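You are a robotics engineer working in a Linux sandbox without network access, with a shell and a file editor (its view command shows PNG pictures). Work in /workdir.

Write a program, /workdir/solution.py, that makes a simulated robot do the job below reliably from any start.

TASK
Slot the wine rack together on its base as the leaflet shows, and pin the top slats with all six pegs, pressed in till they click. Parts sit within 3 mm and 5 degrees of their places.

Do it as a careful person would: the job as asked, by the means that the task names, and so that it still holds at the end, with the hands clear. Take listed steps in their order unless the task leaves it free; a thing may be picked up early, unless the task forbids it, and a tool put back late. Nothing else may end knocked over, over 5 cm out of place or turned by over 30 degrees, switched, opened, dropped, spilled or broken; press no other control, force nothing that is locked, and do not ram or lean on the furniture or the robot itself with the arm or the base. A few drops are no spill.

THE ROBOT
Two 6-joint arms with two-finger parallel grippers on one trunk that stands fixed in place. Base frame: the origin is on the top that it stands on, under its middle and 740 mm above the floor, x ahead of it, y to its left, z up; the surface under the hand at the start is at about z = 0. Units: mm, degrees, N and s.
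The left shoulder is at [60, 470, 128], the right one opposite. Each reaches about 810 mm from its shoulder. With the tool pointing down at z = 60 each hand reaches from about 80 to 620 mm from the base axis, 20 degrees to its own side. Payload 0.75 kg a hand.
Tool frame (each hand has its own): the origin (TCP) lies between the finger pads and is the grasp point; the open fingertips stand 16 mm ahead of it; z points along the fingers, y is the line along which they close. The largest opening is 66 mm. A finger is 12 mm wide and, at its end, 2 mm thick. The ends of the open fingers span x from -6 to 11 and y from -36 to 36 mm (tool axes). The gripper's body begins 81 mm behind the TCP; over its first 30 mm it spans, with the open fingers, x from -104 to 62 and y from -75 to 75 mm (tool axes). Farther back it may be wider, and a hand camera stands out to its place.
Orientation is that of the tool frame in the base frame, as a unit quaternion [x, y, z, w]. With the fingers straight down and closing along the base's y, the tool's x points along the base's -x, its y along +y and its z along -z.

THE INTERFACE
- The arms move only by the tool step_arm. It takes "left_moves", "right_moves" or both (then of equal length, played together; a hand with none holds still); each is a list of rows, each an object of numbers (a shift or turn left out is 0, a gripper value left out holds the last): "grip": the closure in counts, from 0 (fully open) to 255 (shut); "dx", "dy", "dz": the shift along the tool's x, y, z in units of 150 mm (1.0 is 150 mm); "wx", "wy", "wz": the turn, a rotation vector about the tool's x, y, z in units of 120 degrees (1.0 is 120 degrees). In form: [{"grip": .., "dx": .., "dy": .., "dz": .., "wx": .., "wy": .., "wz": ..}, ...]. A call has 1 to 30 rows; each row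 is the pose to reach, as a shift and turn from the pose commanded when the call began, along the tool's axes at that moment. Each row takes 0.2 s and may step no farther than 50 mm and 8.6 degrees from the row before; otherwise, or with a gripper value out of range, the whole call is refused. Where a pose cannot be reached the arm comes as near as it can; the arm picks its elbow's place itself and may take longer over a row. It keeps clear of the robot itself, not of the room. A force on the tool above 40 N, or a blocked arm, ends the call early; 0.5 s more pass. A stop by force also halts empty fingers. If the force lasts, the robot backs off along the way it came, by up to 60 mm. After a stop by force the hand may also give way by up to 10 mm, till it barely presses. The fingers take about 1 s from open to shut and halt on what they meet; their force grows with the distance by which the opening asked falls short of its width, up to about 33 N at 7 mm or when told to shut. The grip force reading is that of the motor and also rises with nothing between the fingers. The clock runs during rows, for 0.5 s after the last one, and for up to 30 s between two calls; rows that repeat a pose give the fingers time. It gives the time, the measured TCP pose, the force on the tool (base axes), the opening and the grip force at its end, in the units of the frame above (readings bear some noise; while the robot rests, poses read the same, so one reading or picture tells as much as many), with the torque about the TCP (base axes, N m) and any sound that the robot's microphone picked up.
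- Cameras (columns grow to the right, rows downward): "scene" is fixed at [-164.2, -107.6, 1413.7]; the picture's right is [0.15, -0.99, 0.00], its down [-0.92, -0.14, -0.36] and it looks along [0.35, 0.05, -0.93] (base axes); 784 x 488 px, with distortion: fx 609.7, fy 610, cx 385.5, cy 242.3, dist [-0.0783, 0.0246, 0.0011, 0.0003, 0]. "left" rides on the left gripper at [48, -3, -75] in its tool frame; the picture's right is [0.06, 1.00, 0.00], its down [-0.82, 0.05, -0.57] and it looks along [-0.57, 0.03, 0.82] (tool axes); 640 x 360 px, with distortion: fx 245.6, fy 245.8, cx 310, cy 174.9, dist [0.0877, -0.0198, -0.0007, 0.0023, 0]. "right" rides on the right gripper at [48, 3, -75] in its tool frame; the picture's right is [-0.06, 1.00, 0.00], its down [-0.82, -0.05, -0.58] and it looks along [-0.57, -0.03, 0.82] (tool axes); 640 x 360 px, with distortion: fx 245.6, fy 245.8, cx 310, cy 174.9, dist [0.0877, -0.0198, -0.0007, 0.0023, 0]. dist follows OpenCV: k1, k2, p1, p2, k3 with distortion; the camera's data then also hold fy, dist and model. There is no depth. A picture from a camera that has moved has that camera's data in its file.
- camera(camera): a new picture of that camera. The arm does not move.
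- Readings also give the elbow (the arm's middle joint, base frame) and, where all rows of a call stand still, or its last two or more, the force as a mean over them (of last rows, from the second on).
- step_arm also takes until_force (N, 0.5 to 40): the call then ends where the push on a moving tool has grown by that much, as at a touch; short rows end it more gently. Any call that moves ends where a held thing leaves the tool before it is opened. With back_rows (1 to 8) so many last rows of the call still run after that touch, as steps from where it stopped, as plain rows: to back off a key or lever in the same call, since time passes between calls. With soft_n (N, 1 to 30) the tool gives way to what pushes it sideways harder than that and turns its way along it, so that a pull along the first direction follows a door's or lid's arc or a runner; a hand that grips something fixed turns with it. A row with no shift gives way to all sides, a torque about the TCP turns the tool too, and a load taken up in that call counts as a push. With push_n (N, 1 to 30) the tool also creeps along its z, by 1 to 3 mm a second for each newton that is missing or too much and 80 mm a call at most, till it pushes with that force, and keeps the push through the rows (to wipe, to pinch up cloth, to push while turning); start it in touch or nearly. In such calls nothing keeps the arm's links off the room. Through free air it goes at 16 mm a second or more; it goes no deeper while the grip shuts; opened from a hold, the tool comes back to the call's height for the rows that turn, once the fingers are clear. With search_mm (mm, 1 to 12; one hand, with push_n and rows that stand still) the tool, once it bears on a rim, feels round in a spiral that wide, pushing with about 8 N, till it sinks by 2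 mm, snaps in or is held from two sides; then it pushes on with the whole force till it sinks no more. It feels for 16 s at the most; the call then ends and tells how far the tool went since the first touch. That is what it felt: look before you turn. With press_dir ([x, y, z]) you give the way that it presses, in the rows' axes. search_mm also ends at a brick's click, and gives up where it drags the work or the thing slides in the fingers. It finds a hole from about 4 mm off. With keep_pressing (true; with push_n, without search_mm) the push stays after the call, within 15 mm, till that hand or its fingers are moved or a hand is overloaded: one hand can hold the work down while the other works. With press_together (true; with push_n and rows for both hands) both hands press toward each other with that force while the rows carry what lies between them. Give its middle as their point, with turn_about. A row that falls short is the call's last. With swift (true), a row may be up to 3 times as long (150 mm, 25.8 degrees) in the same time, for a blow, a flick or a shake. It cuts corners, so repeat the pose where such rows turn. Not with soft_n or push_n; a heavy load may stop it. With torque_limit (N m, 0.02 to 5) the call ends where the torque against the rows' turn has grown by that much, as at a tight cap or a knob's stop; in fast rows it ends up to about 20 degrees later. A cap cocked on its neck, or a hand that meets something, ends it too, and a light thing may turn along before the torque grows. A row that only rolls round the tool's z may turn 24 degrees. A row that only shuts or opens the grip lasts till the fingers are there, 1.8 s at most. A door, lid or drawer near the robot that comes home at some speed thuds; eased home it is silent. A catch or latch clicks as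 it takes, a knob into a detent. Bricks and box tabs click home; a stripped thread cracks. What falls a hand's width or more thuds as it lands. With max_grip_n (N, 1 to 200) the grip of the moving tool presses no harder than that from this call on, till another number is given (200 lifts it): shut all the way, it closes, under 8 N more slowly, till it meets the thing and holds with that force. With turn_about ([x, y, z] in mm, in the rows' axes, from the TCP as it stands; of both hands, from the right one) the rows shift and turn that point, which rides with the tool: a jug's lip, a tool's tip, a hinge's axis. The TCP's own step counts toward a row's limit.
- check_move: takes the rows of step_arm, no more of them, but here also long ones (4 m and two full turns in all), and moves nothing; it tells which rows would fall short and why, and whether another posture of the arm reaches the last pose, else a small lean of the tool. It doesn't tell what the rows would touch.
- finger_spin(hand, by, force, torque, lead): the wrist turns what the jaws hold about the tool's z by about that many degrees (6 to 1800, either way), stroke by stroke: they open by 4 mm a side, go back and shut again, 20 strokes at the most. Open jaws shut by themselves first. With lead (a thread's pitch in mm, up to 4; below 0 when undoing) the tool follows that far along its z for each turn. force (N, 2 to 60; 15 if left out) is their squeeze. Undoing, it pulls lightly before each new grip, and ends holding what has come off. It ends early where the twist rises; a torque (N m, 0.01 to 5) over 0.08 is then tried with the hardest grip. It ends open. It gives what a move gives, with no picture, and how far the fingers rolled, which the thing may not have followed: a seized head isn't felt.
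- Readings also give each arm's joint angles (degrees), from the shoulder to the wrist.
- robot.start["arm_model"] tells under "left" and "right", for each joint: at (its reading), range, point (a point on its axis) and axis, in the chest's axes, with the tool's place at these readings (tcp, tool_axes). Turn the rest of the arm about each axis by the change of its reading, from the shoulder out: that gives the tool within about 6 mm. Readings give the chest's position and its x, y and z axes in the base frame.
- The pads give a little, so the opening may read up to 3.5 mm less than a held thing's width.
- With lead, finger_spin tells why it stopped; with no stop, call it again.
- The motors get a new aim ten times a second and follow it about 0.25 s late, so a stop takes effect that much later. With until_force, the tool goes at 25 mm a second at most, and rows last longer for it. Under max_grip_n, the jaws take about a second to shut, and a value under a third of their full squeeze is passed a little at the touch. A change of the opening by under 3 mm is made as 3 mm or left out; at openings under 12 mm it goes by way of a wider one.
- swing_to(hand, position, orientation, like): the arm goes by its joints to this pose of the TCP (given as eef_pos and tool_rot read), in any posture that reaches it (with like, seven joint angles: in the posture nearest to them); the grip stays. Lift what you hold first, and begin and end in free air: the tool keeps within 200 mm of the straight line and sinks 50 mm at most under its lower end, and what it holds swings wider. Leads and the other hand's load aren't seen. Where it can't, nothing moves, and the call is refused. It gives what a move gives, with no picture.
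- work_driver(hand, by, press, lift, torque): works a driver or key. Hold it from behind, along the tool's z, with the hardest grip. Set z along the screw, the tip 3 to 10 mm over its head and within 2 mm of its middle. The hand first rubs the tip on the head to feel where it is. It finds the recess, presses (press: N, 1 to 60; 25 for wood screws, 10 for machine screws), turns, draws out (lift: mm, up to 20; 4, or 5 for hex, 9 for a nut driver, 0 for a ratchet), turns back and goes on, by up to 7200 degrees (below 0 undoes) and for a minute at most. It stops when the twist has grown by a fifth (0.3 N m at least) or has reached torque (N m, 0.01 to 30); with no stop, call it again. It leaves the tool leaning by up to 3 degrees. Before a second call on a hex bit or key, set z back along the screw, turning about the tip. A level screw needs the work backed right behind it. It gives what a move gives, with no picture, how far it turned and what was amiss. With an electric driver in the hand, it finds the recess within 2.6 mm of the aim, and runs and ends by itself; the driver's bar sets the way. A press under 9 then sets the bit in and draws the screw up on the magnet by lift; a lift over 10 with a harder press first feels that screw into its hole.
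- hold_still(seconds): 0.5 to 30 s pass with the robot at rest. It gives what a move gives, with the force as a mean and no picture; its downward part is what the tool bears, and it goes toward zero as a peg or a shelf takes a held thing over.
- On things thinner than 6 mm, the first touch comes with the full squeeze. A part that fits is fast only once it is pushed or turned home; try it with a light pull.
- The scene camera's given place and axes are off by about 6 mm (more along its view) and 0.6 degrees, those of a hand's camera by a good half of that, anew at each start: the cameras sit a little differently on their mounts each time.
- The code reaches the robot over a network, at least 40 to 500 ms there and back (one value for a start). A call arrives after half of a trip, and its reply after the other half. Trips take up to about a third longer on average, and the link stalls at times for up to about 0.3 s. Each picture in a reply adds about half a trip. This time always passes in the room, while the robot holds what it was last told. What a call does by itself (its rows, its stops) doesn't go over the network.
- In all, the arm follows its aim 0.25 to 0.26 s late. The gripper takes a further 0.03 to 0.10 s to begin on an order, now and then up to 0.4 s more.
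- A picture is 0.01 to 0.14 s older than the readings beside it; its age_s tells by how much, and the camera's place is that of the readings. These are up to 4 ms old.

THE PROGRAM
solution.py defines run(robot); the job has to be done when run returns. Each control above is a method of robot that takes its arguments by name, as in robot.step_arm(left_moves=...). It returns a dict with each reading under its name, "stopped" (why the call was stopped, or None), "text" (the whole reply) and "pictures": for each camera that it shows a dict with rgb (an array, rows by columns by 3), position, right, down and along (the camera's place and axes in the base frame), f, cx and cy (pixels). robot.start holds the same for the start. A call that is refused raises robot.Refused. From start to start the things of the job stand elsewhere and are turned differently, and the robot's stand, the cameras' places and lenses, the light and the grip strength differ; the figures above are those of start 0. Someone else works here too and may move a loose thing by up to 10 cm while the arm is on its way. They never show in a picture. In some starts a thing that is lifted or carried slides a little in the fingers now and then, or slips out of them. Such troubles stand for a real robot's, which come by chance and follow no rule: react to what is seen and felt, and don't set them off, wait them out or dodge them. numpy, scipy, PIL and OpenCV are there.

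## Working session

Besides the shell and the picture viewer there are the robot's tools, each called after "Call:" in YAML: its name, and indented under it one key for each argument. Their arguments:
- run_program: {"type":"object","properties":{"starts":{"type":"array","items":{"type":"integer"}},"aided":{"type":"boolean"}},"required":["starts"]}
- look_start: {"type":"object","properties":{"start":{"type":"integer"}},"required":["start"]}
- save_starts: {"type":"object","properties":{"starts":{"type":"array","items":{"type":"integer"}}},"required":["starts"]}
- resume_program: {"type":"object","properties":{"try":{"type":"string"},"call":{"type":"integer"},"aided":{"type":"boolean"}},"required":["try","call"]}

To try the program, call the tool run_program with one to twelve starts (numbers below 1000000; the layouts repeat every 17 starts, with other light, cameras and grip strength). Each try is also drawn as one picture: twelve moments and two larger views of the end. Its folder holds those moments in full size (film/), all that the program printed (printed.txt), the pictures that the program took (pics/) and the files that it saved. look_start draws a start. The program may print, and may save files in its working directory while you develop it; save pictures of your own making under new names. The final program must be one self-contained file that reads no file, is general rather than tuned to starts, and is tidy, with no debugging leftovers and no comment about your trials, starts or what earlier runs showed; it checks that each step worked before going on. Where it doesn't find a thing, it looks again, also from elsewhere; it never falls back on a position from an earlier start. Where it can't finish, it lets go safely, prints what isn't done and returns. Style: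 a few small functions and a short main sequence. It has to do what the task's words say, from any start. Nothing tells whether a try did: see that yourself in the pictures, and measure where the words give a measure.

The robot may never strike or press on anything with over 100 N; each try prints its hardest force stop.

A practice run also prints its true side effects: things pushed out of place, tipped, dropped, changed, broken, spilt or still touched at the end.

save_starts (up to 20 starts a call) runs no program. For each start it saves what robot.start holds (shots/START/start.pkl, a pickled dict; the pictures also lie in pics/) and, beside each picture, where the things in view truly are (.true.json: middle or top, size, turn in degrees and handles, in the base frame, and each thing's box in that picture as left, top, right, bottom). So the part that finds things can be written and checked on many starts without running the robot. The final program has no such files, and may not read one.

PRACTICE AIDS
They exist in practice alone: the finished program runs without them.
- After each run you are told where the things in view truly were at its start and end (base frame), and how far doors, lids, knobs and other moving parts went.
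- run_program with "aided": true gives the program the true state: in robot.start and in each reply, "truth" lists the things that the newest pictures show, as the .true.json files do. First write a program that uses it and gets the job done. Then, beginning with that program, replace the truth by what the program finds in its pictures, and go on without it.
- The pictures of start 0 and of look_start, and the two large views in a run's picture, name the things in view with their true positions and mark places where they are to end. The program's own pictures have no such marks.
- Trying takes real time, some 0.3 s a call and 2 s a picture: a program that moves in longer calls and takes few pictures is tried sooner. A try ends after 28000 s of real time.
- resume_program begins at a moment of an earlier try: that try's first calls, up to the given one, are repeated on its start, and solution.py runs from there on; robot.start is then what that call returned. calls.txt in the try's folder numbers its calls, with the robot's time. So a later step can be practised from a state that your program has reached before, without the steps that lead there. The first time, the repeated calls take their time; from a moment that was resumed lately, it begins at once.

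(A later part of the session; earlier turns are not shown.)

Call:
run_program:
  starts: [102,103,104,105,106,107,108,109,110,111,112,113]

```text
start 102: the program ran to its end; ended at 2057 s after 1031 calls; force stops 0; side effects: none; picture: runs/035_start102/film.png
truly, at the start (base frame, mm): wine rack base middle [357.0, 8.0, 18.0], turned -86.0 degrees; scalloped rail middle [87.0, 217.0, 28.0], turned -75.0 degrees; scalloped rail middle [368.0, 327.0, 28.0], turned -91.0 degrees; notched side board middle [322.0, -264.0, 38.0], turned -90.0 degrees; notched side board middle [276.0, -294.0, 38.0], turned -86.0 degrees; scalloped rail middle [280.0, 294.0, 28.0], turned -76.0 degrees; scalloped rail middle [513.0, 163.0, 28.0], turned -98.0 degrees; drilled side board middle [363.0, -217.0, 38.0], turned -95.0 degrees; drilled side board middle [405.0, -255.0, 38.0], turned -90.0 degrees; top slat middle [191.0, 18.0, 6.0], turned -90.0 degrees; top slat middle [441.0, 270.0, 6.0], turned -94.0 degrees; top slat middle [94.0, -207.0, 6.0], turned 88.0 degrees; oak peg middle [580.0, -183.0, 6.0], turned -70.0 degrees; oak peg middle [612.0, -237.0, 6.0], turned 11.0 degrees; oak peg middle [605.0, -115.0, 6.0], turned -37.0 degrees; oak peg middle [479.0, -12.0, 6.0], turned 161.0 degrees
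truly, at the end (base frame, mm): wine rack base middle [357.0, 7.0, 18.0], turned -86.0 degrees; scalloped rail middle [414.0, 12.0, 148.0], turned 94.0 degrees; scalloped rail middle [414.0, 11.0, 48.0], turned -86.0 degrees; notched side board middle [349.0, 113.0, 98.0], turned -176.0 degrees; notched side board middle [363.0, -97.0, 98.0], turned -176.0 degrees; scalloped rail middle [298.0, 4.0, 148.0], turned 94.0 degrees; scalloped rail middle [298.0, 3.0, 48.0], turned -86.0 degrees; drilled side board middle [348.0, 113.0, 198.0], turned -176.0 degrees; drilled side board middle [363.0, -97.0, 198.0], turned -176.0 degrees; top slat middle [355.0, 9.0, 239.0], turned -86.0 degrees; top slat middle [300.0, 4.0, 239.0], turned -86.0 degrees; top slat middle [411.0, 13.0, 239.0], turned 94.0 degrees; oak peg middle [292.0, 109.0, 238.0], turned 80.0 degrees; oak peg middle [348.0, 113.0, 238.0], turned 94.0 degrees; oak peg middle [419.0, -93.0, 238.0], turned -86.0 degrees; oak peg middle [404.0, 117.0, 238.0], turned -131.0 degrees
[140] Trying again, as the notched board is not in the hand
[229] Trying again, as the rail is not in the hand
[397] Trying again, as the drilled board is not in the hand
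[425] Trying again, as something has been moved
[941] Trying again, as the peg is not in the hand
[1031] The rack is built and pinned.
calls 1031 clock 2054.8 cpu 115
home d2 n3 n4 d5 r6 r7 r8 r9 s10 s11 s12 p14 p15 p16 p17 p18 p19

start 103: the program ran to its end; ended at 2099 s after 1136 calls; force stops 0; side effects: none; picture: runs/035_start103/film.png
truly, at the start (base frame, mm): wine rack base middle [370.0, 142.0, 18.0], turned -88.0 degrees; scalloped rail middle [236.0, 435.0, 28.0], turned -90.0 degrees; scalloped rail middle [275.0, 420.0, 28.0], turned -90.0 degrees; notched side board middle [149.0, -32.0, 38.0], turned -84.0 degrees; notched side board middle [237.0, -75.0, 38.0], turned -79.0 degrees; scalloped rail middle [432.0, 405.0, 28.0], turned 101.0 degrees; scalloped rail middle [346.0, 416.0, 28.0], turned -76.0 degrees; drilled side board middle [331.0, -76.0, 38.0], turned -98.0 degrees; drilled side board middle [398.0, -96.0, 38.0], turned -104.0 degrees; top slat middle [177.0, 273.0, 6.0], turned -84.0 degrees; top slat middle [512.0, 491.0, 6.0], turned 87.0 degrees; top slat middle [336.0, -287.0, 6.0], turned 167.0 degrees; oak peg middle [245.0, 222.0, 6.0], turned -153.0 degrees; oak peg middle [628.0, 50.0, 6.0], turned -124.0 degrees; oak peg middle [507.0, 27.0, 6.0], turned 80.0 degrees; oak peg middle [610.0, 6.0, 6.0], turned -56.0 degrees
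truly, at the end (base frame, mm): wine rack base middle [370.0, 142.0, 18.0], turned -88.0 degrees; scalloped rail middle [427.0, 144.0, 148.0], turned 92.0 degrees; scalloped rail middle [311.0, 141.0, 148.0], turned -88.0 degrees; notched side board middle [366.0, 247.0, 98.0], turned 2.0 degrees; notched side board middle [372.0, 37.0, 98.0], turned 2.0 degrees; scalloped rail middle [312.0, 140.0, 48.0], turned 92.0 degrees; scalloped rail middle [428.0, 144.0, 48.0], turned -88.0 degrees; drilled side board middle [365.0, 248.0, 198.0], turned 2.0 degrees; drilled side board middle [372.0, 38.0, 198.0], turned -178.0 degrees; top slat middle [312.0, 141.0, 239.0], turned 92.0 degrees; top slat middle [424.0, 144.0, 239.0], turned -88.0 degrees; top slat middle [368.0, 143.0, 239.0], turned 92.0 degrees; oak peg middle [396.0, 267.0, 19.0], turned -154.0 degrees; oak peg middle [421.0, 249.0, 238.0], turned 90.0 degrees; oak peg middle [365.0, 248.0, 238.0], turned 79.0 degrees; oak peg middle [316.0, 36.0, 238.0], turned 151.0 degrees
[156] Trying again, as the rail is not in the hand
[425] Trying again, as the arm was stopped: stopped in row 8 (left hand): the held thing left the tool; the commanded pose is now the
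[514] Trying again, as the arm was stopped: stopped in row 8 (right hand): the held thing left the tool; the commanded pose is now th
[651] Trying again, as the peg is not in the hand
[1041] Trying again, as no peg was to be seen
calls 1136 clock 2098.5 cpu 188
home n2 n3 d4 d5 r6 r7 r8 r9 s10 s11 s12 p14 p16 p17 p18 p19

start 104: the program ran to its end; ended at 1661 s after 911 calls; force stops 0; side effects: none; picture: runs/035_start104/film.png
truly, at the start (base frame, mm): wine rack base middle [360.0, 68.0, 18.0], turned -98.0 degrees; scalloped rail middle [104.0, 320.0, 28.0], turned -168.0 degrees; scalloped rail middle [270.0, 395.0, 28.0], turned -94.0 degrees; notched side board middle [193.0, -167.0, 38.0], turned -99.0 degrees; notched side board middle [281.0, -167.0, 38.0], turned -95.0 degrees; scalloped rail middle [337.0, 386.0, 28.0], turned -94.0 degrees; scalloped rail middle [418.0, 417.0, 28.0], turned 104.0 degrees; drilled side board middle [347.0, -156.0, 38.0], turned -97.0 degrees; drilled side board middle [400.0, -160.0, 38.0], turned -90.0 degrees; top slat middle [121.0, 142.0, 6.0], turned -111.0 degrees; top slat middle [502.0, 390.0, 6.0], turned -93.0 degrees; top slat middle [337.0, -394.0, 6.0], turned 133.0 degrees; oak peg middle [480.0, -307.0, 6.0], turned 78.0 degrees; oak peg middle [557.0, -211.0, 6.0], turned 95.0 degrees; oak peg middle [491.0, -32.0, 6.0], turned 160.0 degrees; oak peg middle [513.0, 122.0, 6.0], turned 25.0 degrees
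truly, at the end (base frame, mm): wine rack base middle [360.0, 67.0, 18.0], turned -98.0 degrees; scalloped rail middle [417.0, 59.0, 148.0], turned -98.0 degrees; scalloped rail middle [302.0, 75.0, 148.0], turned 82.0 degrees; notched side board middle [374.0, 171.0, 98.0], turned 172.0 degrees; notched side board middle [346.0, -37.0, 98.0], turned 172.0 degrees; scalloped rail middle [418.0, 59.0, 48.0], turned -98.0 degrees; scalloped rail middle [303.0, 75.0, 48.0], turned 82.0 degrees; drilled side board middle [345.0, -38.0, 198.0], turned -8.0 degrees; drilled side board middle [373.0, 171.0, 198.0], turned 172.0 degrees; top slat middle [415.0, 59.0, 239.0], turned -98.0 degrees; top slat middle [304.0, 73.0, 239.0], turned -98.0 degrees; top slat middle [359.0, 66.0, 239.0], turned 82.0 degrees; oak peg middle [290.0, -30.0, 238.0], turned -97.0 degrees; oak peg middle [557.0, -211.0, 6.0], turned 95.0 degrees; oak peg middle [467.0, 64.0, 7.0], turned -167.0 degrees; oak peg middle [429.0, 163.0, 238.0], turned 113.0 degrees
[97] Trying again, as the rail is not in the hand
[193] Trying again, as the notched board is not in the hand
[504] Trying again, as the drilled board is not in the hand
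[889] Trying again, as the peg is not in the hand
  r = _umath_linalg.det(a, signature=signature)
    u, s, vh = gufunc(a, signature=signature)
               ~~~~~~^^^^^^^^^^^^^^^^^^^^^^^^
    raise LinAlgError("SVD did not converge")
numpy.linalg.LinAlgError: SVD did not converge

calls 911 clock 1660.9 cpu 218
home n2 d3 d4 n5 r6 r7 r8 r9 s10 s11 s12 p14 p15 p18 p19

start 105: the program ran to its end; ended at 2359 s after 1218 calls; force stops 0; side effects: none; picture: runs/035_start105/film.png
truly, at the start (base frame, mm): wine rack base middle [382.0, -26.0, 18.0], turned 103.0 degrees; scalloped rail middle [237.0, 272.0, 28.0], turned -90.0 degrees; scalloped rail middle [304.0, 253.0, 28.0], turned 106.0 degrees; notched side board middle [132.0, -228.0, 38.0], turned -69.0 degrees; notched side board middle [244.0, -227.0, 38.0], turned -93.0 degrees; scalloped rail middle [142.0, 269.0, 28.0], turned -102.0 degrees; scalloped rail middle [398.0, 361.0, 28.0], turned -96.0 degrees; drilled side board middle [345.0, -260.0, 38.0], turned -90.0 degrees; drilled side board middle [400.0, -260.0, 38.0], turned -90.0 degrees; top slat middle [158.0, 4.0, 6.0], turned 129.0 degrees; top slat middle [479.0, 309.0, 6.0], turned -81.0 degrees; top slat middle [287.0, -491.0, 6.0], turned -144.0 degrees; oak peg middle [554.0, -390.0, 6.0], turned -27.0 degrees; oak peg middle [601.0, -392.0, 6.0], turned -2.0 degrees; oak peg middle [581.0, 4.0, 6.0], turned 50.0 degrees; oak peg middle [525.0, -84.0, 6.0], turned -90.0 degrees
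truly, at the end (base frame, mm): wine rack base middle [382.0, -26.0, 18.0], turned 103.0 degrees; scalloped rail middle [324.0, -38.0, 148.0], turned -77.0 degrees; scalloped rail middle [438.0, -12.0, 48.0], turned 103.0 degrees; notched side board middle [357.0, 77.0, 98.0], turned -167.0 degrees; notched side board middle [405.0, -128.0, 98.0], turned 13.0 degrees; scalloped rail middle [437.0, -12.0, 148.0], turned 103.0 degrees; scalloped rail middle [325.0, -39.0, 48.0], turned -77.0 degrees; drilled side board middle [404.0, -127.0, 198.0], turned -167.0 degrees; drilled side board middle [356.0, 78.0, 198.0], turned 13.0 degrees; top slat middle [435.0, -12.0, 239.0], turned 103.0 degrees; top slat middle [326.0, -38.0, 239.0], turned -77.0 degrees; top slat middle [380.0, -25.0, 239.0], turned 103.0 degrees; oak peg middle [404.0, -127.0, 238.0], turned -104.0 degrees; oak peg middle [349.0, -140.0, 238.0], turned -100.0 degrees; oak peg middle [302.0, 65.0, 238.0], turned 61.0 degrees; oak peg middle [458.0, -115.0, 238.0], turned -106.0 degrees
[45] Trying again, as something has been moved
solution.py:725: RuntimeWarning: invalid value encountered in divide
  weights = inside / max(inside.sum(), 1) - 0.5 * ring / ring.sum()
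[135] Trying again, as the rail is not in the hand
[168] Trying again, as the arm was stopped: stopped in row 7 (left hand): the held thing left the tool; the commanded pose is now the
[230] Trying again, as the notched board is not in the hand
[403] Trying again, as the drilled board is not in the hand
[544] Trying again, as the slat is not in the hand
[574] Trying again, as the arm was stopped: stopped in row 8 (right hand): the held thing left the tool; the commanded pose is now th
[698] Trying again, as the peg is not in the hand
[1125] Trying again, as no peg was to be seen
calls 1218 clock 2358.3 cpu 225
home n2 n3 d4 d5 r6 r7 r8 r9 s10 s11 s12 p15 p16 p17 p18 p19

start 106: the program ran to its end; ended at 2038 s after 1109 calls; force stops 0; side effects: none; picture: runs/035_start106/film.png
truly, at the start (base frame, mm): wine rack base middle [357.0, 5.0, 18.0], turned -94.0 degrees; scalloped rail middle [188.0, 327.0, 28.0], turned -92.0 degrees; scalloped rail middle [514.0, 320.0, 28.0], turned 92.0 degrees; notched side board middle [107.0, -198.0, 38.0], turned -75.0 degrees; notched side board middle [237.0, -240.0, 38.0], turned -117.0 degrees; scalloped rail middle [283.0, 277.0, 28.0], turned -76.0 degrees; scalloped rail middle [380.0, 274.0, 28.0], turned -93.0 degrees; drilled side board middle [357.0, -229.0, 38.0], turned -83.0 degrees; drilled side board middle [403.0, -244.0, 38.0], turned -88.0 degrees; top slat middle [207.0, 44.0, 6.0], turned -89.0 degrees; top slat middle [432.0, 281.0, 6.0], turned -91.0 degrees; top slat middle [293.0, -410.0, 6.0], turned -164.0 degrees; oak peg middle [554.0, -274.0, 6.0], turned 83.0 degrees; oak peg middle [617.0, -398.0, 6.0], turned -47.0 degrees; oak peg middle [578.0, -126.0, 6.0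], turned -121.0 degrees; oak peg middle [578.0, -16.0, 6.0], turned -19.0 degrees
truly, at the end (base frame, mm): wine rack base middle [357.0, 5.0, 18.0], turned -94.0 degrees; scalloped rail middle [414.0, 1.0, 148.0], turned 86.0 degrees; scalloped rail middle [299.0, 8.0, 48.0], turned 86.0 degrees; notched side board middle [363.0, 109.0, 98.0], turned -4.0 degrees; notched side board middle [349.0, -100.0, 98.0], turned 176.0 degrees; scalloped rail middle [298.0, 9.0, 148.0], turned -94.0 degrees; scalloped rail middle [414.0, 1.0, 48.0], turned -94.0 degrees; drilled side board middle [363.0, 110.0, 198.0], turned 176.0 degrees; drilled side board middle [349.0, -100.0, 198.0], turned 176.0 degrees; top slat middle [300.0, 9.0, 239.0], turned -94.0 degrees; top slat middle [355.0, 5.0, 239.0], turned 86.0 degrees; top slat middle [411.0, 1.0, 239.0], turned 86.0 degrees; oak peg middle [307.0, 114.0, 238.0], turned -123.0 degrees; oak peg middle [362.0, 110.0, 238.0], turned 106.0 degrees; oak peg middle [349.0, -100.0, 238.0], turned -110.0 degrees; oak peg middle [404.0, -104.0, 239.0], turned -111.0 degrees
[139] Trying again, as the rail is not in the hand
[338] Trying again, as the drilled board is not in the hand
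[478] Trying again, as the slat is not in the hand
[736] Trying again, as the peg is not in the hand
[1025] Trying again, as no peg was to be seen
calls 1109 clock 2037.2 cpu 181
home n2 d3 d4 n5 r6 r7 r8 r9 s10 s11 s12 p14 p15 p17 p18 p19

start 107: the program ran to its end; ended at 1686 s after 956 calls; force stops 0; side effects: none; picture: runs/035_start107/film.png
truly, at the start (base frame, mm): wine rack base middle [407.0, 116.0, 18.0], turned 96.0 degrees; scalloped rail middle [217.0, 340.0, 28.0], turned -106.0 degrees; scalloped rail middle [322.0, 421.0, 28.0], turned -95.0 degrees; notched side board middle [254.0, -159.0, 38.0], turned -90.0 degrees; notched side board middle [290.0, -160.0, 38.0], turned -90.0 degrees; scalloped rail middle [492.0, 395.0, 28.0], turned 87.0 degrees; scalloped rail middle [373.0, 428.0, 28.0], turned -89.0 degrees; drilled side board middle [340.0, -179.0, 38.0], turned -78.0 degrees; drilled side board middle [399.0, -175.0, 38.0], turned -94.0 degrees; top slat middle [114.0, 35.0, 6.0], turned -93.0 degrees; top slat middle [432.0, 407.0, 6.0], turned -91.0 degrees; top slat middle [529.0, -366.0, 6.0], turned -17.0 degrees; oak peg middle [586.0, -105.0, 6.0], turned -101.0 degrees; oak peg middle [569.0, -37.0, 6.0], turned -46.0 degrees; oak peg middle [613.0, 44.0, 6.0], turned 172.0 degrees; oak peg middle [563.0, 87.0, 6.0], turned -51.0 degrees
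truly, at the end (base frame, mm): wine rack base middle [407.0, 116.0, 18.0], turned 96.0 degrees; scalloped rail middle [463.0, 123.0, 148.0], turned 96.0 degrees; scalloped rail middle [348.0, 111.0, 148.0], turned -84.0 degrees; notched side board middle [394.0, 221.0, 98.0], turned 6.0 degrees; notched side board middle [418.0, 12.0, 98.0], turned -174.0 degrees; scalloped rail middle [349.0, 110.0, 48.0], turned 96.0 degrees; scalloped rail middle [464.0, 123.0, 48.0], turned -84.0 degrees; drilled side board middle [394.0, 221.0, 198.0], turned 6.0 degrees; drilled side board middle [417.0, 12.0, 198.0], turned -174.0 degrees; top slat middle [405.0, 117.0, 239.0], turned 96.0 degrees; top slat middle [350.0, 111.0, 239.0], turned -84.0 degrees; top slat middle [461.0, 123.0, 239.0], turned 96.0 degrees; oak peg middle [338.0, 215.0, 238.0], turned 95.0 degrees; oak peg middle [417.0, 12.0, 239.0], turned -127.0 degrees; oak peg middle [449.0, 227.0, 238.0], turned 96.0 degrees; oak peg middle [473.0, 18.0, 238.0], turned -114.0 degrees
[258] Trying again, as the rail is not in the hand
[389] Trying again, as the drilled board has not stayed in its place
[481] Trying again, as something has been moved
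[811] Trying again, as the peg is not in the hand
[956] The rack is built and pinned.
calls 956 clock 1684.7 cpu 88
home n2 d3 n4 d5 r6 r7 r8 r9 s10 s11 s12 p14 p15 p16 p17 p18 p19

start 108: the program ran to its end; ended at 2547 s after 1436 calls; force stops 0; side effects: none; picture: runs/035_start108/film.png
truly, at the start (base frame, mm): wine rack base middle [345.0, 6.0, 18.0], turned -174.0 degrees; scalloped rail middle [335.0, 265.0, 28.0], turned 84.0 degrees; scalloped rail middle [257.0, 297.0, 28.0], turned 85.0 degrees; notched side board middle [246.0, -251.0, 38.0], turned -81.0 degrees; notched side board middle [290.0, -260.0, 38.0], turned -90.0 degrees; scalloped rail middle [495.0, 157.0, 28.0], turned 90.0 degrees; scalloped rail middle [384.0, 254.0, 28.0], turned -88.0 degrees; drilled side board middle [343.0, -272.0, 38.0], turned -85.0 degrees; drilled side board middle [417.0, -250.0, 38.0], turned -95.0 degrees; top slat middle [145.0, -20.0, 6.0], turned 77.0 degrees; top slat middle [440.0, 280.0, 6.0], turned -90.0 degrees; top slat middle [364.0, -398.0, 6.0], turned -2.0 degrees; oak peg middle [297.0, -127.0, 6.0], turned -166.0 degrees; oak peg middle [656.0, -195.0, 6.0], turned 31.0 degrees; oak peg middle [62.0, -160.0, 6.0], turned -102.0 degrees; oak peg middle [434.0, -465.0, 6.0], turned -78.0 degrees
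truly, at the end (base frame, mm): wine rack base middle [338.0, 2.0, 18.0], turned -175.0 degrees; scalloped rail middle [333.0, 60.0, 48.0], turned -175.0 degrees; scalloped rail middle [257.0, 297.0, 28.0], turned 85.0 degrees; notched side board middle [233.0, -6.0, 98.0], turned 94.0 degrees; notched side board middle [261.0, -291.0, 38.0], turned 32.0 degrees; scalloped rail middle [116.0, 222.0, 28.0], turned -112.0 degrees; scalloped rail middle [342.0, -55.0, 48.0], turned 5.0 degrees; drilled side board middle [401.0, -251.0, 38.0], turned -85.0 degrees; drilled side board middle [438.0, 8.0, 104.0], turned -86.0 degrees; top slat middle [341.0, 362.0, 6.0], turned 86.0 degrees; top slat middle [440.0, 280.0, 6.0], turned -90.0 degrees; top slat middle [364.0, -398.0, 6.0], turned -2.0 degrees; oak peg middle [539.0, -419.0, 6.0], turned 33.0 degrees; oak peg middle [656.0, -195.0, 6.0], turned 31.0 degrees; oak peg middle [62.0, -160.0, 6.0], turned -102.0 degrees; oak peg middle [434.0, -465.0, 6.0], turned -78.0 degrees
[72] Trying again, as the rail is not in the hand
[229] Trying again, as the notched board is not in the hand
[452] Trying again, as the notched board does not go in
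[644] Trying again, as the notched board does not go in
[747] Trying again, as the notched board does not go in
[848] Trying again, as the notched board does not go in
[928] Trying again, as the notched board does not go in
solution.py:725: RuntimeWarning: invalid value encountered in divide
  weights = inside / max(inside.sum(), 1) - 0.5 * ring / ring.sum()
[1046] Trying again, as the notched board does not go in
[1147] Trying again, as the notched board does not go in
[1251] Trying again, as the notched board does not go in
[1324] Trying again, as the notched board does not go in
[1422] Trying again, as the notched board does not go in
[1427] Giving up, as the notched board cannot be made out
[1436] Not in place: drilled board, drilled board, notched board, rail, rail, slat, slat, slat, peg, peg, peg, peg, p
calls 1436 clock 2546.5 cpu 255
home n3 r7 r9

start 109: the program did not end by itself; ended at 1679 s after 942 calls; force stops 0; side effects: none; picture: runs/035_start109/film.png
truly, at the start (base frame, mm): wine rack base middle [371.0, 27.0, 18.0], turned -89.0 degrees; scalloped rail middle [217.0, 382.0, 28.0], turned -95.0 degrees; scalloped rail middle [290.0, 286.0, 28.0], turned -83.0 degrees; notched side board middle [226.0, -192.0, 38.0], turned -85.0 degrees; notched side board middle [294.0, -198.0, 38.0], turned -91.0 degrees; scalloped rail middle [360.0, 348.0, 28.0], turned 93.0 degrees; scalloped rail middle [166.0, 119.0, 28.0], turned 91.0 degrees; drilled side board middle [360.0, -225.0, 38.0], turned -88.0 degrees; drilled side board middle [404.0, -211.0, 38.0], turned -86.0 degrees; top slat middle [220.0, 82.0, 6.0], turned -90.0 degrees; top slat middle [442.0, 328.0, 6.0], turned -93.0 degrees; top slat middle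 [376.0, -365.0, 6.0], turned -1.0 degrees; oak peg middle [176.0, -216.0, 6.0], turned 68.0 degrees; oak peg middle [122.0, -68.0, 6.0], turned -52.0 degrees; oak peg middle [464.0, -425.0, 6.0], turned 17.0 degrees; oak peg middle [242.0, -463.0, 6.0], turned 147.0 degrees
truly, at the end (base frame, mm): wine rack base middle [371.0, 27.0, 18.0], turned -89.0 degrees; scalloped rail middle [428.0, 27.0, 148.0], turned 91.0 degrees; scalloped rail middle [312.0, 25.0, 148.0], turned -89.0 degrees; notched side board middle [369.0, 131.0, 98.0], turned 1.0 degrees; notched side board middle [372.0, -79.0, 98.0], turned -179.0 degrees; scalloped rail middle [429.0, 27.0, 48.0], turned -89.0 degrees; scalloped rail middle [313.0, 26.0, 48.0], turned 91.0 degrees; drilled side board middle [369.0, 131.0, 198.0], turned 1.0 degrees; drilled side board middle [371.0, -79.0, 198.0], turned -179.0 degrees; top slat middle [426.0, 27.0, 239.0], turned -89.0 degrees; top slat middle [314.0, 26.0, 239.0], turned -89.0 degrees; top slat middle [370.0, 26.0, 239.0], turned 91.0 degrees; oak peg middle [315.0, -80.0, 238.0], turned -104.0 degrees; oak peg middle [368.0, 131.0, 238.0], turned 106.0 degrees; oak peg middle [313.0, 131.0, 238.0], turned 117.0 degrees; oak peg middle [164.0, -397.0, 19.0], turned 26.0 degrees
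[50] Trying again, as the arm was stopped: stopped in row 8 (left hand): the held thing left the tool; the commanded pose is now the
[133] Trying again, as the rail is not in the hand
[385] Trying again, as the drilled board is not in the hand
[503] Trying again, as the slat is not in the hand
[658] Trying again, as the peg is not in the hand

start 110: the program ran to its end; ended at 1612 s after 903 calls; force stops 0; side effects: none; picture: runs/035_start110/film.png
truly, at the start (base frame, mm): wine rack base middle [350.0, 145.0, 18.0], turned 3.0 degrees; scalloped rail middle [205.0, 489.0, 28.0], turned -111.0 degrees; scalloped rail middle [294.0, 387.0, 28.0], turned -85.0 degrees; notched side board middle [147.0, -48.0, 38.0], turned -88.0 degrees; notched side board middle [292.0, -75.0, 38.0], turned -90.0 degrees; scalloped rail middle [516.0, 275.0, 28.0], turned 93.0 degrees; scalloped rail middle [376.0, 438.0, 28.0], turned -82.0 degrees; drilled side board middle [334.0, -105.0, 38.0], turned -92.0 degrees; drilled side board middle [383.0, -105.0, 38.0], turned -85.0 degrees; top slat middle [115.0, 220.0, 6.0], turned 80.0 degrees; top slat middle [462.0, 430.0, 6.0], turned -89.0 degrees; top slat middle [350.0, -255.0, 6.0], turned 0.0 degrees; oak peg middle [205.0, -39.0, 6.0], turned -152.0 degrees; oak peg middle [536.0, 40.0, 6.0], turned 154.0 degrees; oak peg middle [525.0, -292.0, 6.0], turned -64.0 degrees; oak peg middle [350.0, -362.0, 6.0], turned -81.0 degrees
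truly, at the end (base frame, mm): wine rack base middle [351.0, 142.0, 18.0], turned 3.0 degrees; scalloped rail middle [353.0, 85.0, 148.0], turned 3.0 degrees; scalloped rail middle [347.0, 201.0, 148.0], turned 3.0 degrees; notched side board middle [246.0, 137.0, 98.0], turned -87.0 degrees; notched side board middle [455.0, 149.0, 98.0], turned -87.0 degrees; scalloped rail middle [348.0, 201.0, 48.0], turned -177.0 degrees; scalloped rail middle [354.0, 85.0, 48.0], turned -177.0 degrees; drilled side board middle [455.0, 150.0, 198.0], turned -87.0 degrees; drilled side board middle [245.0, 138.0, 198.0], turned -87.0 degrees; top slat middle [353.0, 88.0, 239.0], turned 3.0 degrees; top slat middle [347.0, 199.0, 239.0], turned -177.0 degrees; top slat middle [350.0, 144.0, 239.0], turned -177.0 degrees; oak peg middle [249.0, 82.0, 238.0], turned -72.0 degrees; oak peg middle [451.0, 206.0, 238.0], turned 65.0 degrees; oak peg middle [458.0, 94.0, 239.0], turned -118.0 degrees; oak peg middle [245.0, 138.0, 238.0], turned -69.0 degrees
[117] Trying again, as the rail has not stayed in its place
[365] Trying again, as the arm was stopped: stopped in row 8 (left hand): the held thing left the tool; the commanded pose is now the
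[396] Trying again, as the arm was stopped: stopped in row 8 (left hand): the held thing left the tool; the commanded pose is now the
[427] Trying again, as the slat is not in the hand
[903] The rack is built and pinned.
calls 903 clock 1611.4 cpu 93
home n2 n3 d4 d5 r6 r7 r8 r9 s10 s11 s12 p14 p15 p16 p17 p18 p19

start 111: the program ran to its end; ended at 1736 s after 984 calls; force stops 0; side effects: none; picture: runs/035_start111/film.png
truly, at the start (base frame, mm): wine rack base middle [360.0, 69.0, 18.0], turned -91.0 degrees; scalloped rail middle [149.0, 186.0, 28.0], turned -84.0 degrees; scalloped rail middle [267.0, 368.0, 28.0], turned -94.0 degrees; notched side board middle [130.0, -60.0, 38.0], turned -107.0 degrees; notched side board middle [221.0, -156.0, 38.0], turned -90.0 degrees; scalloped rail middle [349.0, 327.0, 28.0], turned -90.0 degrees; scalloped rail middle [516.0, 259.0, 28.0], turned -85.0 degrees; drilled side board middle [340.0, -147.0, 38.0], turned -99.0 degrees; drilled side board middle [409.0, -148.0, 38.0], turned -86.0 degrees; top slat middle [223.0, 84.0, 6.0], turned -93.0 degrees; top slat middle [420.0, 414.0, 6.0], turned -81.0 degrees; top slat middle [267.0, -313.0, 6.0], turned -174.0 degrees; oak peg middle [327.0, -398.0, 6.0], turned -11.0 degrees; oak peg middle [565.0, -99.0, 7.0], turned 167.0 degrees; oak peg middle [717.0, -79.0, 6.0], turned -105.0 degrees; oak peg middle [541.0, -144.0, 6.0], turned -123.0 degrees
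truly, at the end (base frame, mm): wine rack base middle [360.0, 69.0, 18.0], turned -91.0 degrees; scalloped rail middle [418.0, 68.0, 48.0], turned 89.0 degrees; scalloped rail middle [301.0, 70.0, 148.0], turned 89.0 degrees; notched side board middle [361.0, 174.0, 98.0], turned -1.0 degrees; notched side board middle [358.0, -36.0, 98.0], turned -1.0 degrees; scalloped rail middle [302.0, 70.0, 48.0], turned -91.0 degrees; scalloped rail middle [417.0, 68.0, 148.0], turned -91.0 degrees; drilled side board middle [360.0, 174.0, 198.0], turned 179.0 degrees; drilled side board middle [358.0, -36.0, 198.0], turned 179.0 degrees; top slat middle [359.0, 69.0, 239.0], turned 89.0 degrees; top slat middle [303.0, 70.0, 239.0], turned 89.0 degrees; top slat middle [415.0, 68.0, 239.0], turned 89.0 degrees; oak peg middle [302.0, -36.0, 238.0], turned -78.0 degrees; oak peg middle [360.0, 174.0, 238.0], turned -13.0 degrees; oak peg middle [416.0, 173.0, 238.0], turned 104.0 degrees; oak peg middle [414.0, -37.0, 239.0], turned -91.0 degrees
[86] Trying again, as the arm was stopped: stopped in row 7 (left hand): the held thing left the tool; the commanded pose is now the
[507] Trying again, as the peg is not in the hand
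[920] Trying again, as no peg was to be seen
[984] The rack is built and pinned.
calls 984 clock 1735.9 cpu 138
home n2 d3 n4 d5 r6 r7 r8 r9 s10 s11 s12 p14 p15 p16 p17 p18 p19

start 112: the program ran to its end; ended at 837 s after 339 calls; force stops 0; side effects: none; picture: runs/035_start112/film.png
truly, at the start (base frame, mm): wine rack base middle [360.0, -10.0, 18.0], turned -90.0 degrees; scalloped rail middle [134.0, 267.0, 28.0], turned 72.0 degrees; scalloped rail middle [276.0, 273.0, 28.0], turned -85.0 degrees; notched side board middle [229.0, -290.0, 38.0], turned -73.0 degrees; notched side board middle [291.0, -290.0, 38.0], turned -95.0 degrees; scalloped rail middle [344.0, 264.0, 28.0], turned -87.0 degrees; scalloped rail middle [402.0, 298.0, 28.0], turned -85.0 degrees; drilled side board middle [338.0, -249.0, 38.0], turned -91.0 degrees; drilled side board middle [383.0, -230.0, 38.0], turned -84.0 degrees; top slat middle [192.0, -57.0, 6.0], turned -93.0 degrees; top slat middle [458.0, 304.0, 6.0], turned -90.0 degrees; top slat middle [471.0, -502.0, 6.0], turned 118.0 degrees; oak peg middle [516.0, -132.0, 6.0], turned -77.0 degrees; oak peg middle [527.0, 89.0, 6.0], turned -40.0 degrees; oak peg middle [519.0, 18.0, 6.0], turned -119.0 degrees; oak peg middle [457.0, 137.0, 6.0], turned 7.0 degrees
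truly, at the end (base frame, mm): wine rack base middle [360.0, -10.0, 18.0], turned -90.0 degrees; scalloped rail middle [134.0, 267.0, 28.0], turned 72.0 degrees; scalloped rail middle [276.0, 273.0, 28.0], turned -85.0 degrees; notched side board middle [359.0, -115.0, 98.0], turned 180.0 degrees; notched side board middle [335.0, -258.0, 58.0], turned 6.0 degrees; scalloped rail middle [418.0, -10.0, 48.0], turned 90.0 degrees; scalloped rail middle [302.0, -9.0, 48.0], turned -90.0 degrees; drilled side board middle [384.0, -246.0, 20.0], turned -80.0 degrees; drilled side board middle [427.0, -222.0, 21.0], turned -80.0 degrees; top slat middle [165.0, 106.0, 6.0], turned -109.0 degrees; top slat middle [458.0, 304.0, 6.0], turned -90.0 degrees; top slat middle [471.0, -502.0, 6.0], turned 118.0 degrees; oak peg middle [207.0, -82.0, 6.0], turned 11.0 degrees; oak peg middle [527.0, 89.0, 6.0], turned -40.0 degrees; oak peg middle [522.0, 322.0, 6.0], turned 152.0 degrees; oak peg middle [524.0, 415.0, 6.0], turned 24.0 degrees
[44] Trying again, as something has been moved
[247] Trying again, as the notched board is not in the hand
[290] Trying again, as the notched board cannot be pushed free
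[298] Trying again, as the notched board cannot be pushed free
[303] Trying again, as the notched board cannot be pushed free
[308] Trying again, as the notched board cannot be pushed free
[313] Trying again, as the notched board cannot be pushed free
[318] Trying again, as the notched board cannot be pushed free
[323] Trying again, as the notched board cannot be pushed free
[328] Trying again, as the notched board cannot be pushed free
[339] Not in place: drilled board, drilled board, notched board, rail, rail, slat, slat, slat, peg, peg, peg, peg, p
calls 339 clock 836.0 cpu 608
home n2 r6 r9

start 113: the program ran to its end; ended at 2239 s after 1142 calls; force stops 0; side effects: none; picture: runs/035_start113/film.png
truly, at the start (base frame, mm): wine rack base middle [320.0, 66.0, 18.0], turned -100.0 degrees; scalloped rail middle [245.0, 341.0, 28.0], turned -97.0 degrees; scalloped rail middle [332.0, 375.0, 28.0], turned -89.0 degrees; notched side board middle [258.0, -170.0, 38.0], turned -90.0 degrees; notched side board middle [298.0, -162.0, 38.0], turned -91.0 degrees; scalloped rail middle [189.0, 248.0, 28.0], turned 89.0 degrees; scalloped rail middle [397.0, 409.0, 28.0], turned -87.0 degrees; drilled side board middle [348.0, -170.0, 38.0], turned -95.0 degrees; drilled side board middle [412.0, -184.0, 38.0], turned -82.0 degrees; top slat middle [114.0, 155.0, 6.0], turned -91.0 degrees; top slat middle [486.0, 484.0, 6.0], turned 102.0 degrees; top slat middle [405.0, -373.0, 6.0], turned -4.0 degrees; oak peg middle [552.0, -21.0, 6.0], turned -36.0 degrees; oak peg middle [607.0, -165.0, 6.0], turned -17.0 degrees; oak peg middle [142.0, -197.0, 6.0], turned -57.0 degrees; oak peg middle [140.0, -125.0, 6.0], turned 163.0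 degrees
truly, at the end (base frame, mm): wine rack base middle [320.0, 66.0, 18.0], turned -100.0 degrees; scalloped rail middle [262.0, 75.0, 148.0], turned 80.0 degrees; scalloped rail middle [377.0, 56.0, 48.0], turned -100.0 degrees; notched side board middle [337.0, 169.0, 98.0], turned -10.0 degrees; notched side board middle [302.0, -38.0, 98.0], turned 170.0 degrees; scalloped rail middle [376.0, 56.0, 148.0], turned -100.0 degrees; scalloped rail middle [263.0, 76.0, 48.0], turned -100.0 degrees; drilled side board middle [301.0, -38.0, 198.0], turned -10.0 degrees; drilled side board middle [336.0, 169.0, 198.0], turned 170.0 degrees; top slat middle [319.0, 65.0, 239.0], turned 80.0 degrees; top slat middle [263.0, 75.0, 239.0], turned 80.0 degrees; top slat middle [374.0, 56.0, 239.0], turned -100.0 degrees; oak peg middle [246.0, -28.0, 238.0], turned -84.0 degrees; oak peg middle [491.0, 0.0, 7.0], turned -174.0 degrees; oak peg middle [301.0, -38.0, 239.0], turned -56.0 degrees; oak peg middle [356.0, -48.0, 239.0], turned -62.0 degrees
[162] Trying again, as the notched board is not in the hand
[210] Trying again, as the arm was stopped: stopped in row 1 (left hand): the held thing left the tool; the commanded pose is now the
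[299] Trying again, as the rail is not in the hand
solution.py:725: RuntimeWarning: invalid value encountered in divide
  weights = inside / max(inside.sum(), 1) - 0.5 * ring / ring.sum()
[738] Trying again, as the peg is not in the hand
[1051] Trying again, as no peg was to be seen
calls 1142 clock 2238.2 cpu 241
home d2 n3 n4 d5 r6 r7 r8 r9 s10 s11 s12 p15 p16 p17 p18 p19
```

```bash
cd /workdir; tail -5 runs/035_start109/log.txt | cut -c1-200; cat runs/035_start109/printed.txt | tail -5; tail -3 runs/035_start109/calls.txt; ls runs/035_start109; grep -n "PRINT\|DROP\|RECOVER\|MISSING\|find\|PUSH" runs/035_start109/log.txt | cut -c1-150 | tail -32; echo; grep -A40 Traceback runs/035_start104/log.txt | head -50
```

```text
[939 1676s]   bear l 25 err [-1.7  2.7 -1.3] F [ 2.6 -3.5 19.7] lean 10
[940 1677s]   bear l 22 err [-1.4  2.5  0.5] F [ 3.4 -4.6 18.9] lean 10
[941 1679s]   straight l d [ 1.4 -2.5 39.5] err [ 0.2  0.7 -1.3] [ 0.2  0.2 -0.1] F [-2.9  5.1 -3.7] 
[942 1679s]   look r:0.82 | d5 [-0.  0. -0.] 0.45/41
[942 1679s]   pressed True
[50] Trying again, as the arm was stopped: stopped in row 8 (left hand): the held thing left the tool; the commanded pose is now the
[133] Trying again, as the rail is not in the hand
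[385] Trying again, as the drilled board is not in the hand
[503] Trying again, as the slat is not in the hand
[658] Trying again, as the peg is not in the hand
940 1677.2 s step_arm
941 1679.2 s step_arm
942 1679.2 s camera
calls.txt
film
film.png
log.txt
ov
pics
printed.txt
snap
solution.py
23:[50 90s] PRINT Trying again, as the arm was stopped: stopped in row 8 (left hand): the held thing left the tool; the commanded pose is now the meas
24:[50 90s] RECOVER
36:[66 113s] find s11[226  89]
43:[73 135s] find 
94:[131 234s] DROP at [457.9 167.7 156.7]
98:[133 236s] PRINT Trying again, as the rail is not in the hand
99:[133 236s] RECOVER
111:[148 255s] find r6[486 183]
119:[155 276s] find 
307:[383 660s] DROP at [199.7  -8.1 197.4]
311:[385 662s] PRINT Trying again, as the drilled board is not in the hand
312:[385 662s] RECOVER
324:[401 682s] find d5[200  -7]
331:[408 702s] find 
407:[501 863s] DROP at [ 471.7 -318.3  125.4]
410:[503 866s] PRINT Trying again, as the slat is not in the hand
411:[503 866s] RECOVER
423:[520 889s] find s12[ 494 -321]
430:[527 906s] find 
546:[656 1121s] DROP at [ 212.8 -363.2  178.8]
550:[658 1123s] PRINT Trying again, as the peg is not in the hand
551:[658 1123s] RECOVER
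563:[675 1150s] find p19?
570:[684 1175s] find p19?
577:[693 1199s] find p19?
584:[702 1224s] find p19?
591:[712 1249s] find p19?
598:[720 1269s] find p19?
605:[728 1287s] find p19?
612:[736 1306s] find p19?
619:[743 1324s] find p19?
626:[750 1343s] find p19[ 168 -406]

[911 1661s] Traceback (most recent call last):
  File "/workdir/dev/hooks.py", line 135, in run
    else: main(robot)
          ~~~~^^^^^^^
  File "solution.py", line 2213, in run
    build(rig)
    ~~~~~^^^^^
  File "solution.py", line 2178, in build
    fill(rig, kind, slots)
    ~~~~^^^^^^^^^^^^^^^^^^
  File "solution.py", line 2154, in fill
    return carry_out(rig, plan)
  File "/workdir/dev/hooks.py", line 19, in w
    r=orig(*a,**k)
  File "solution.py", line 2032, in carry_out
    fetch(rig, plan)
    ~~~~~^^^^^^^^^^^
  File "solution.py", line 1911, in fetch
    rig.settle(arm, backed_off(tool), 2.0)
    ~~~~~~~~~~^^^^^^^^^^^^^^^^^^^^^^^^^^^^
  File "solution.py", line 1744, in settle
    self.straight(arm, T, free=free)
    ~~~~~~~~~~~~~^^^^^^^^^^^^^^^^^^^
  File "/workdir/dev/hooks.py", line 20, in w
    if after: after(r,m,*a,**k)
              ~~~~~^^^^^^^^^^^^
  File "/workdir/dev/hooks.py", line 42, in after_straight
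    P=arm.pose();log('  straight',arm.name[0],'d',T[:3,3]-m[:3,3],'err',P[:3,3]-T[:3,3],untwist(inverse(T)@P)[3:],'F',np.array(r[arm.name+'_force']),'' if free else 'CONTACT')
                                                                                        ~~~~~~~^^^^^^^^^^^^^^
  File "solution.py", line 62, in untwist
    return np.concatenate([T[..., :3, 3], Rotation.from_matrix(T[..., :3, :3]).as_rotvec(degrees=True)], -1)
                                          ~~~~~~~~~~~~~~~~~~~~^^^^^^^^^^^^^^^^
  File "scipy/spatial/transform/_rotation.pyx", line 1159, in scipy.spatial.transform._rotation.Rotation.from_matrix
    u, s, vh = gufunc(a, signature=signature)
               ~~~~~~^^^^^^^^^^^^^^^^^^^^^^^^
    raise LinAlgError("SVD did not converge")
numpy.linalg.LinAlgError: SVD did not converge
```

```bash
cd /workdir; for r in runs/03[245]_start* runs/028_start* runs/022_start*; do awk -v r=$r '/CARRY/ {c=$0} /held thing left/ && /PRINT/ {split(c,a," "); print r, $1, a[4], a[5], ($0 ~ /row/) ? $12 " " $13 " " $14:"" , (c ~ /relay/)?"relay":"slot"}' $r/log.txt; done; grep -h DROP runs/035_start*/log.txt | wc -l; for r in runs/035_start*; do echo $r $(grep -B30 DROP $r/log.txt | grep "CARRY\|DROP" | awk '/CARRY/{n=$5} /DROP/{print n, $5,$6,$7,$8,$9}' | tr '\n' ';'); done
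```

```text
runs/032_start78 [352 right d2 in row 8 relay
runs/032_start85 [49 right s10 in row 7 relay
runs/032_start86 [144 left r7 in row 9 slot
runs/032_start86 [672 left n2 in row 7 slot
runs/034_start90 [192 right n5 in row 1 slot
runs/034_start90 [722 right p16 in row 15 relay
runs/034_start93 [172 left r6 in row 12 slot
runs/034_start93 [636 left s12 in row 6 slot
runs/034_start98 [374 left s12 in row 6 slot
runs/035_start103 [425 left s11 in row 8 slot
runs/035_start103 [514 right s12 in row 8 relay
runs/035_start105 [168 left r7 in row 7 slot
runs/035_start105 [574 right s12 in row 8 slot
runs/035_start109 [50 left s11 in row 8 relay
runs/035_start110 [365 left s12 in row 8 slot
runs/035_start110 [396 left s12 in row 8 slot
runs/035_start111 [86 left r9 in row 7 slot
runs/035_start113 [210 left n3 in row 1 slot
runs/022_start52 [120 left r7 in row 6 slot
runs/022_start56 [77 right p18 in row 10 relay
runs/022_start56 [368 right s10 in row 5 relay
runs/022_start57 [340 right s11 in row 15 slot
32
runs/035_start102 n3 [ 310.8 -202.2 187.3] ;r7 [323.9 193.2 220.6] ;d5 [159. 49.1 112.3] ;p15 [243.2 -40.1 311.8] ;
runs/035_start103 r6 [459.8 260.8 163.4] ;p15 [399.4 292. 247.5] ;
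runs/035_start104 r6 [420.6 225.2 138.2] ;n2 [314.4 -99.5 180.2] ;d3 [189. -44.2 165.8] ;p17 [494.2 -50.9 246.8] ;
runs/035_start105 r7 [320.1 241.6 87.9] ;n2 [ 321.9 -161.6 193.3] ;d5 [ 410. -257.9 94.3] ;s10 [269.1 13.7 281.8] ;p14 [ 420.7 -211.6 198.1] ;
runs/035_start106 r7 [413.7 207.2 129.1] ;d4 [ 343.4 -158.3 299. ];p16 [ 530. -173.6 230.4] ;
runs/035_start107 r6 [222.9 338.4 86.3] ;p15 [272.8 -10.2 203.4] ;
runs/035_start108 r7 [454.5 129.3 151.4] ;n3 [ 213. -186.6 124. ];
runs/035_start109 r6 [457.9 167.7 156.7] ;d5 [199.7 -8.1 197.4] ;s12 [ 471.7 -318.3 125.4] ;p19 [ 212.8 -363.2 178.8] ;
runs/035_start110 s11 [210.5 228. 304.1] ;
runs/035_start111 p16 [217.4 -38.4 307.3] ;
runs/035_start112 n5 [ 319.8 -281.3 194. ];
runs/035_start113 n3 [ 285.7 -121.7 267.1] ;r8 [254.4 267.2 183.3] ;p14 [472.9 -72.9 210.1] ;
```

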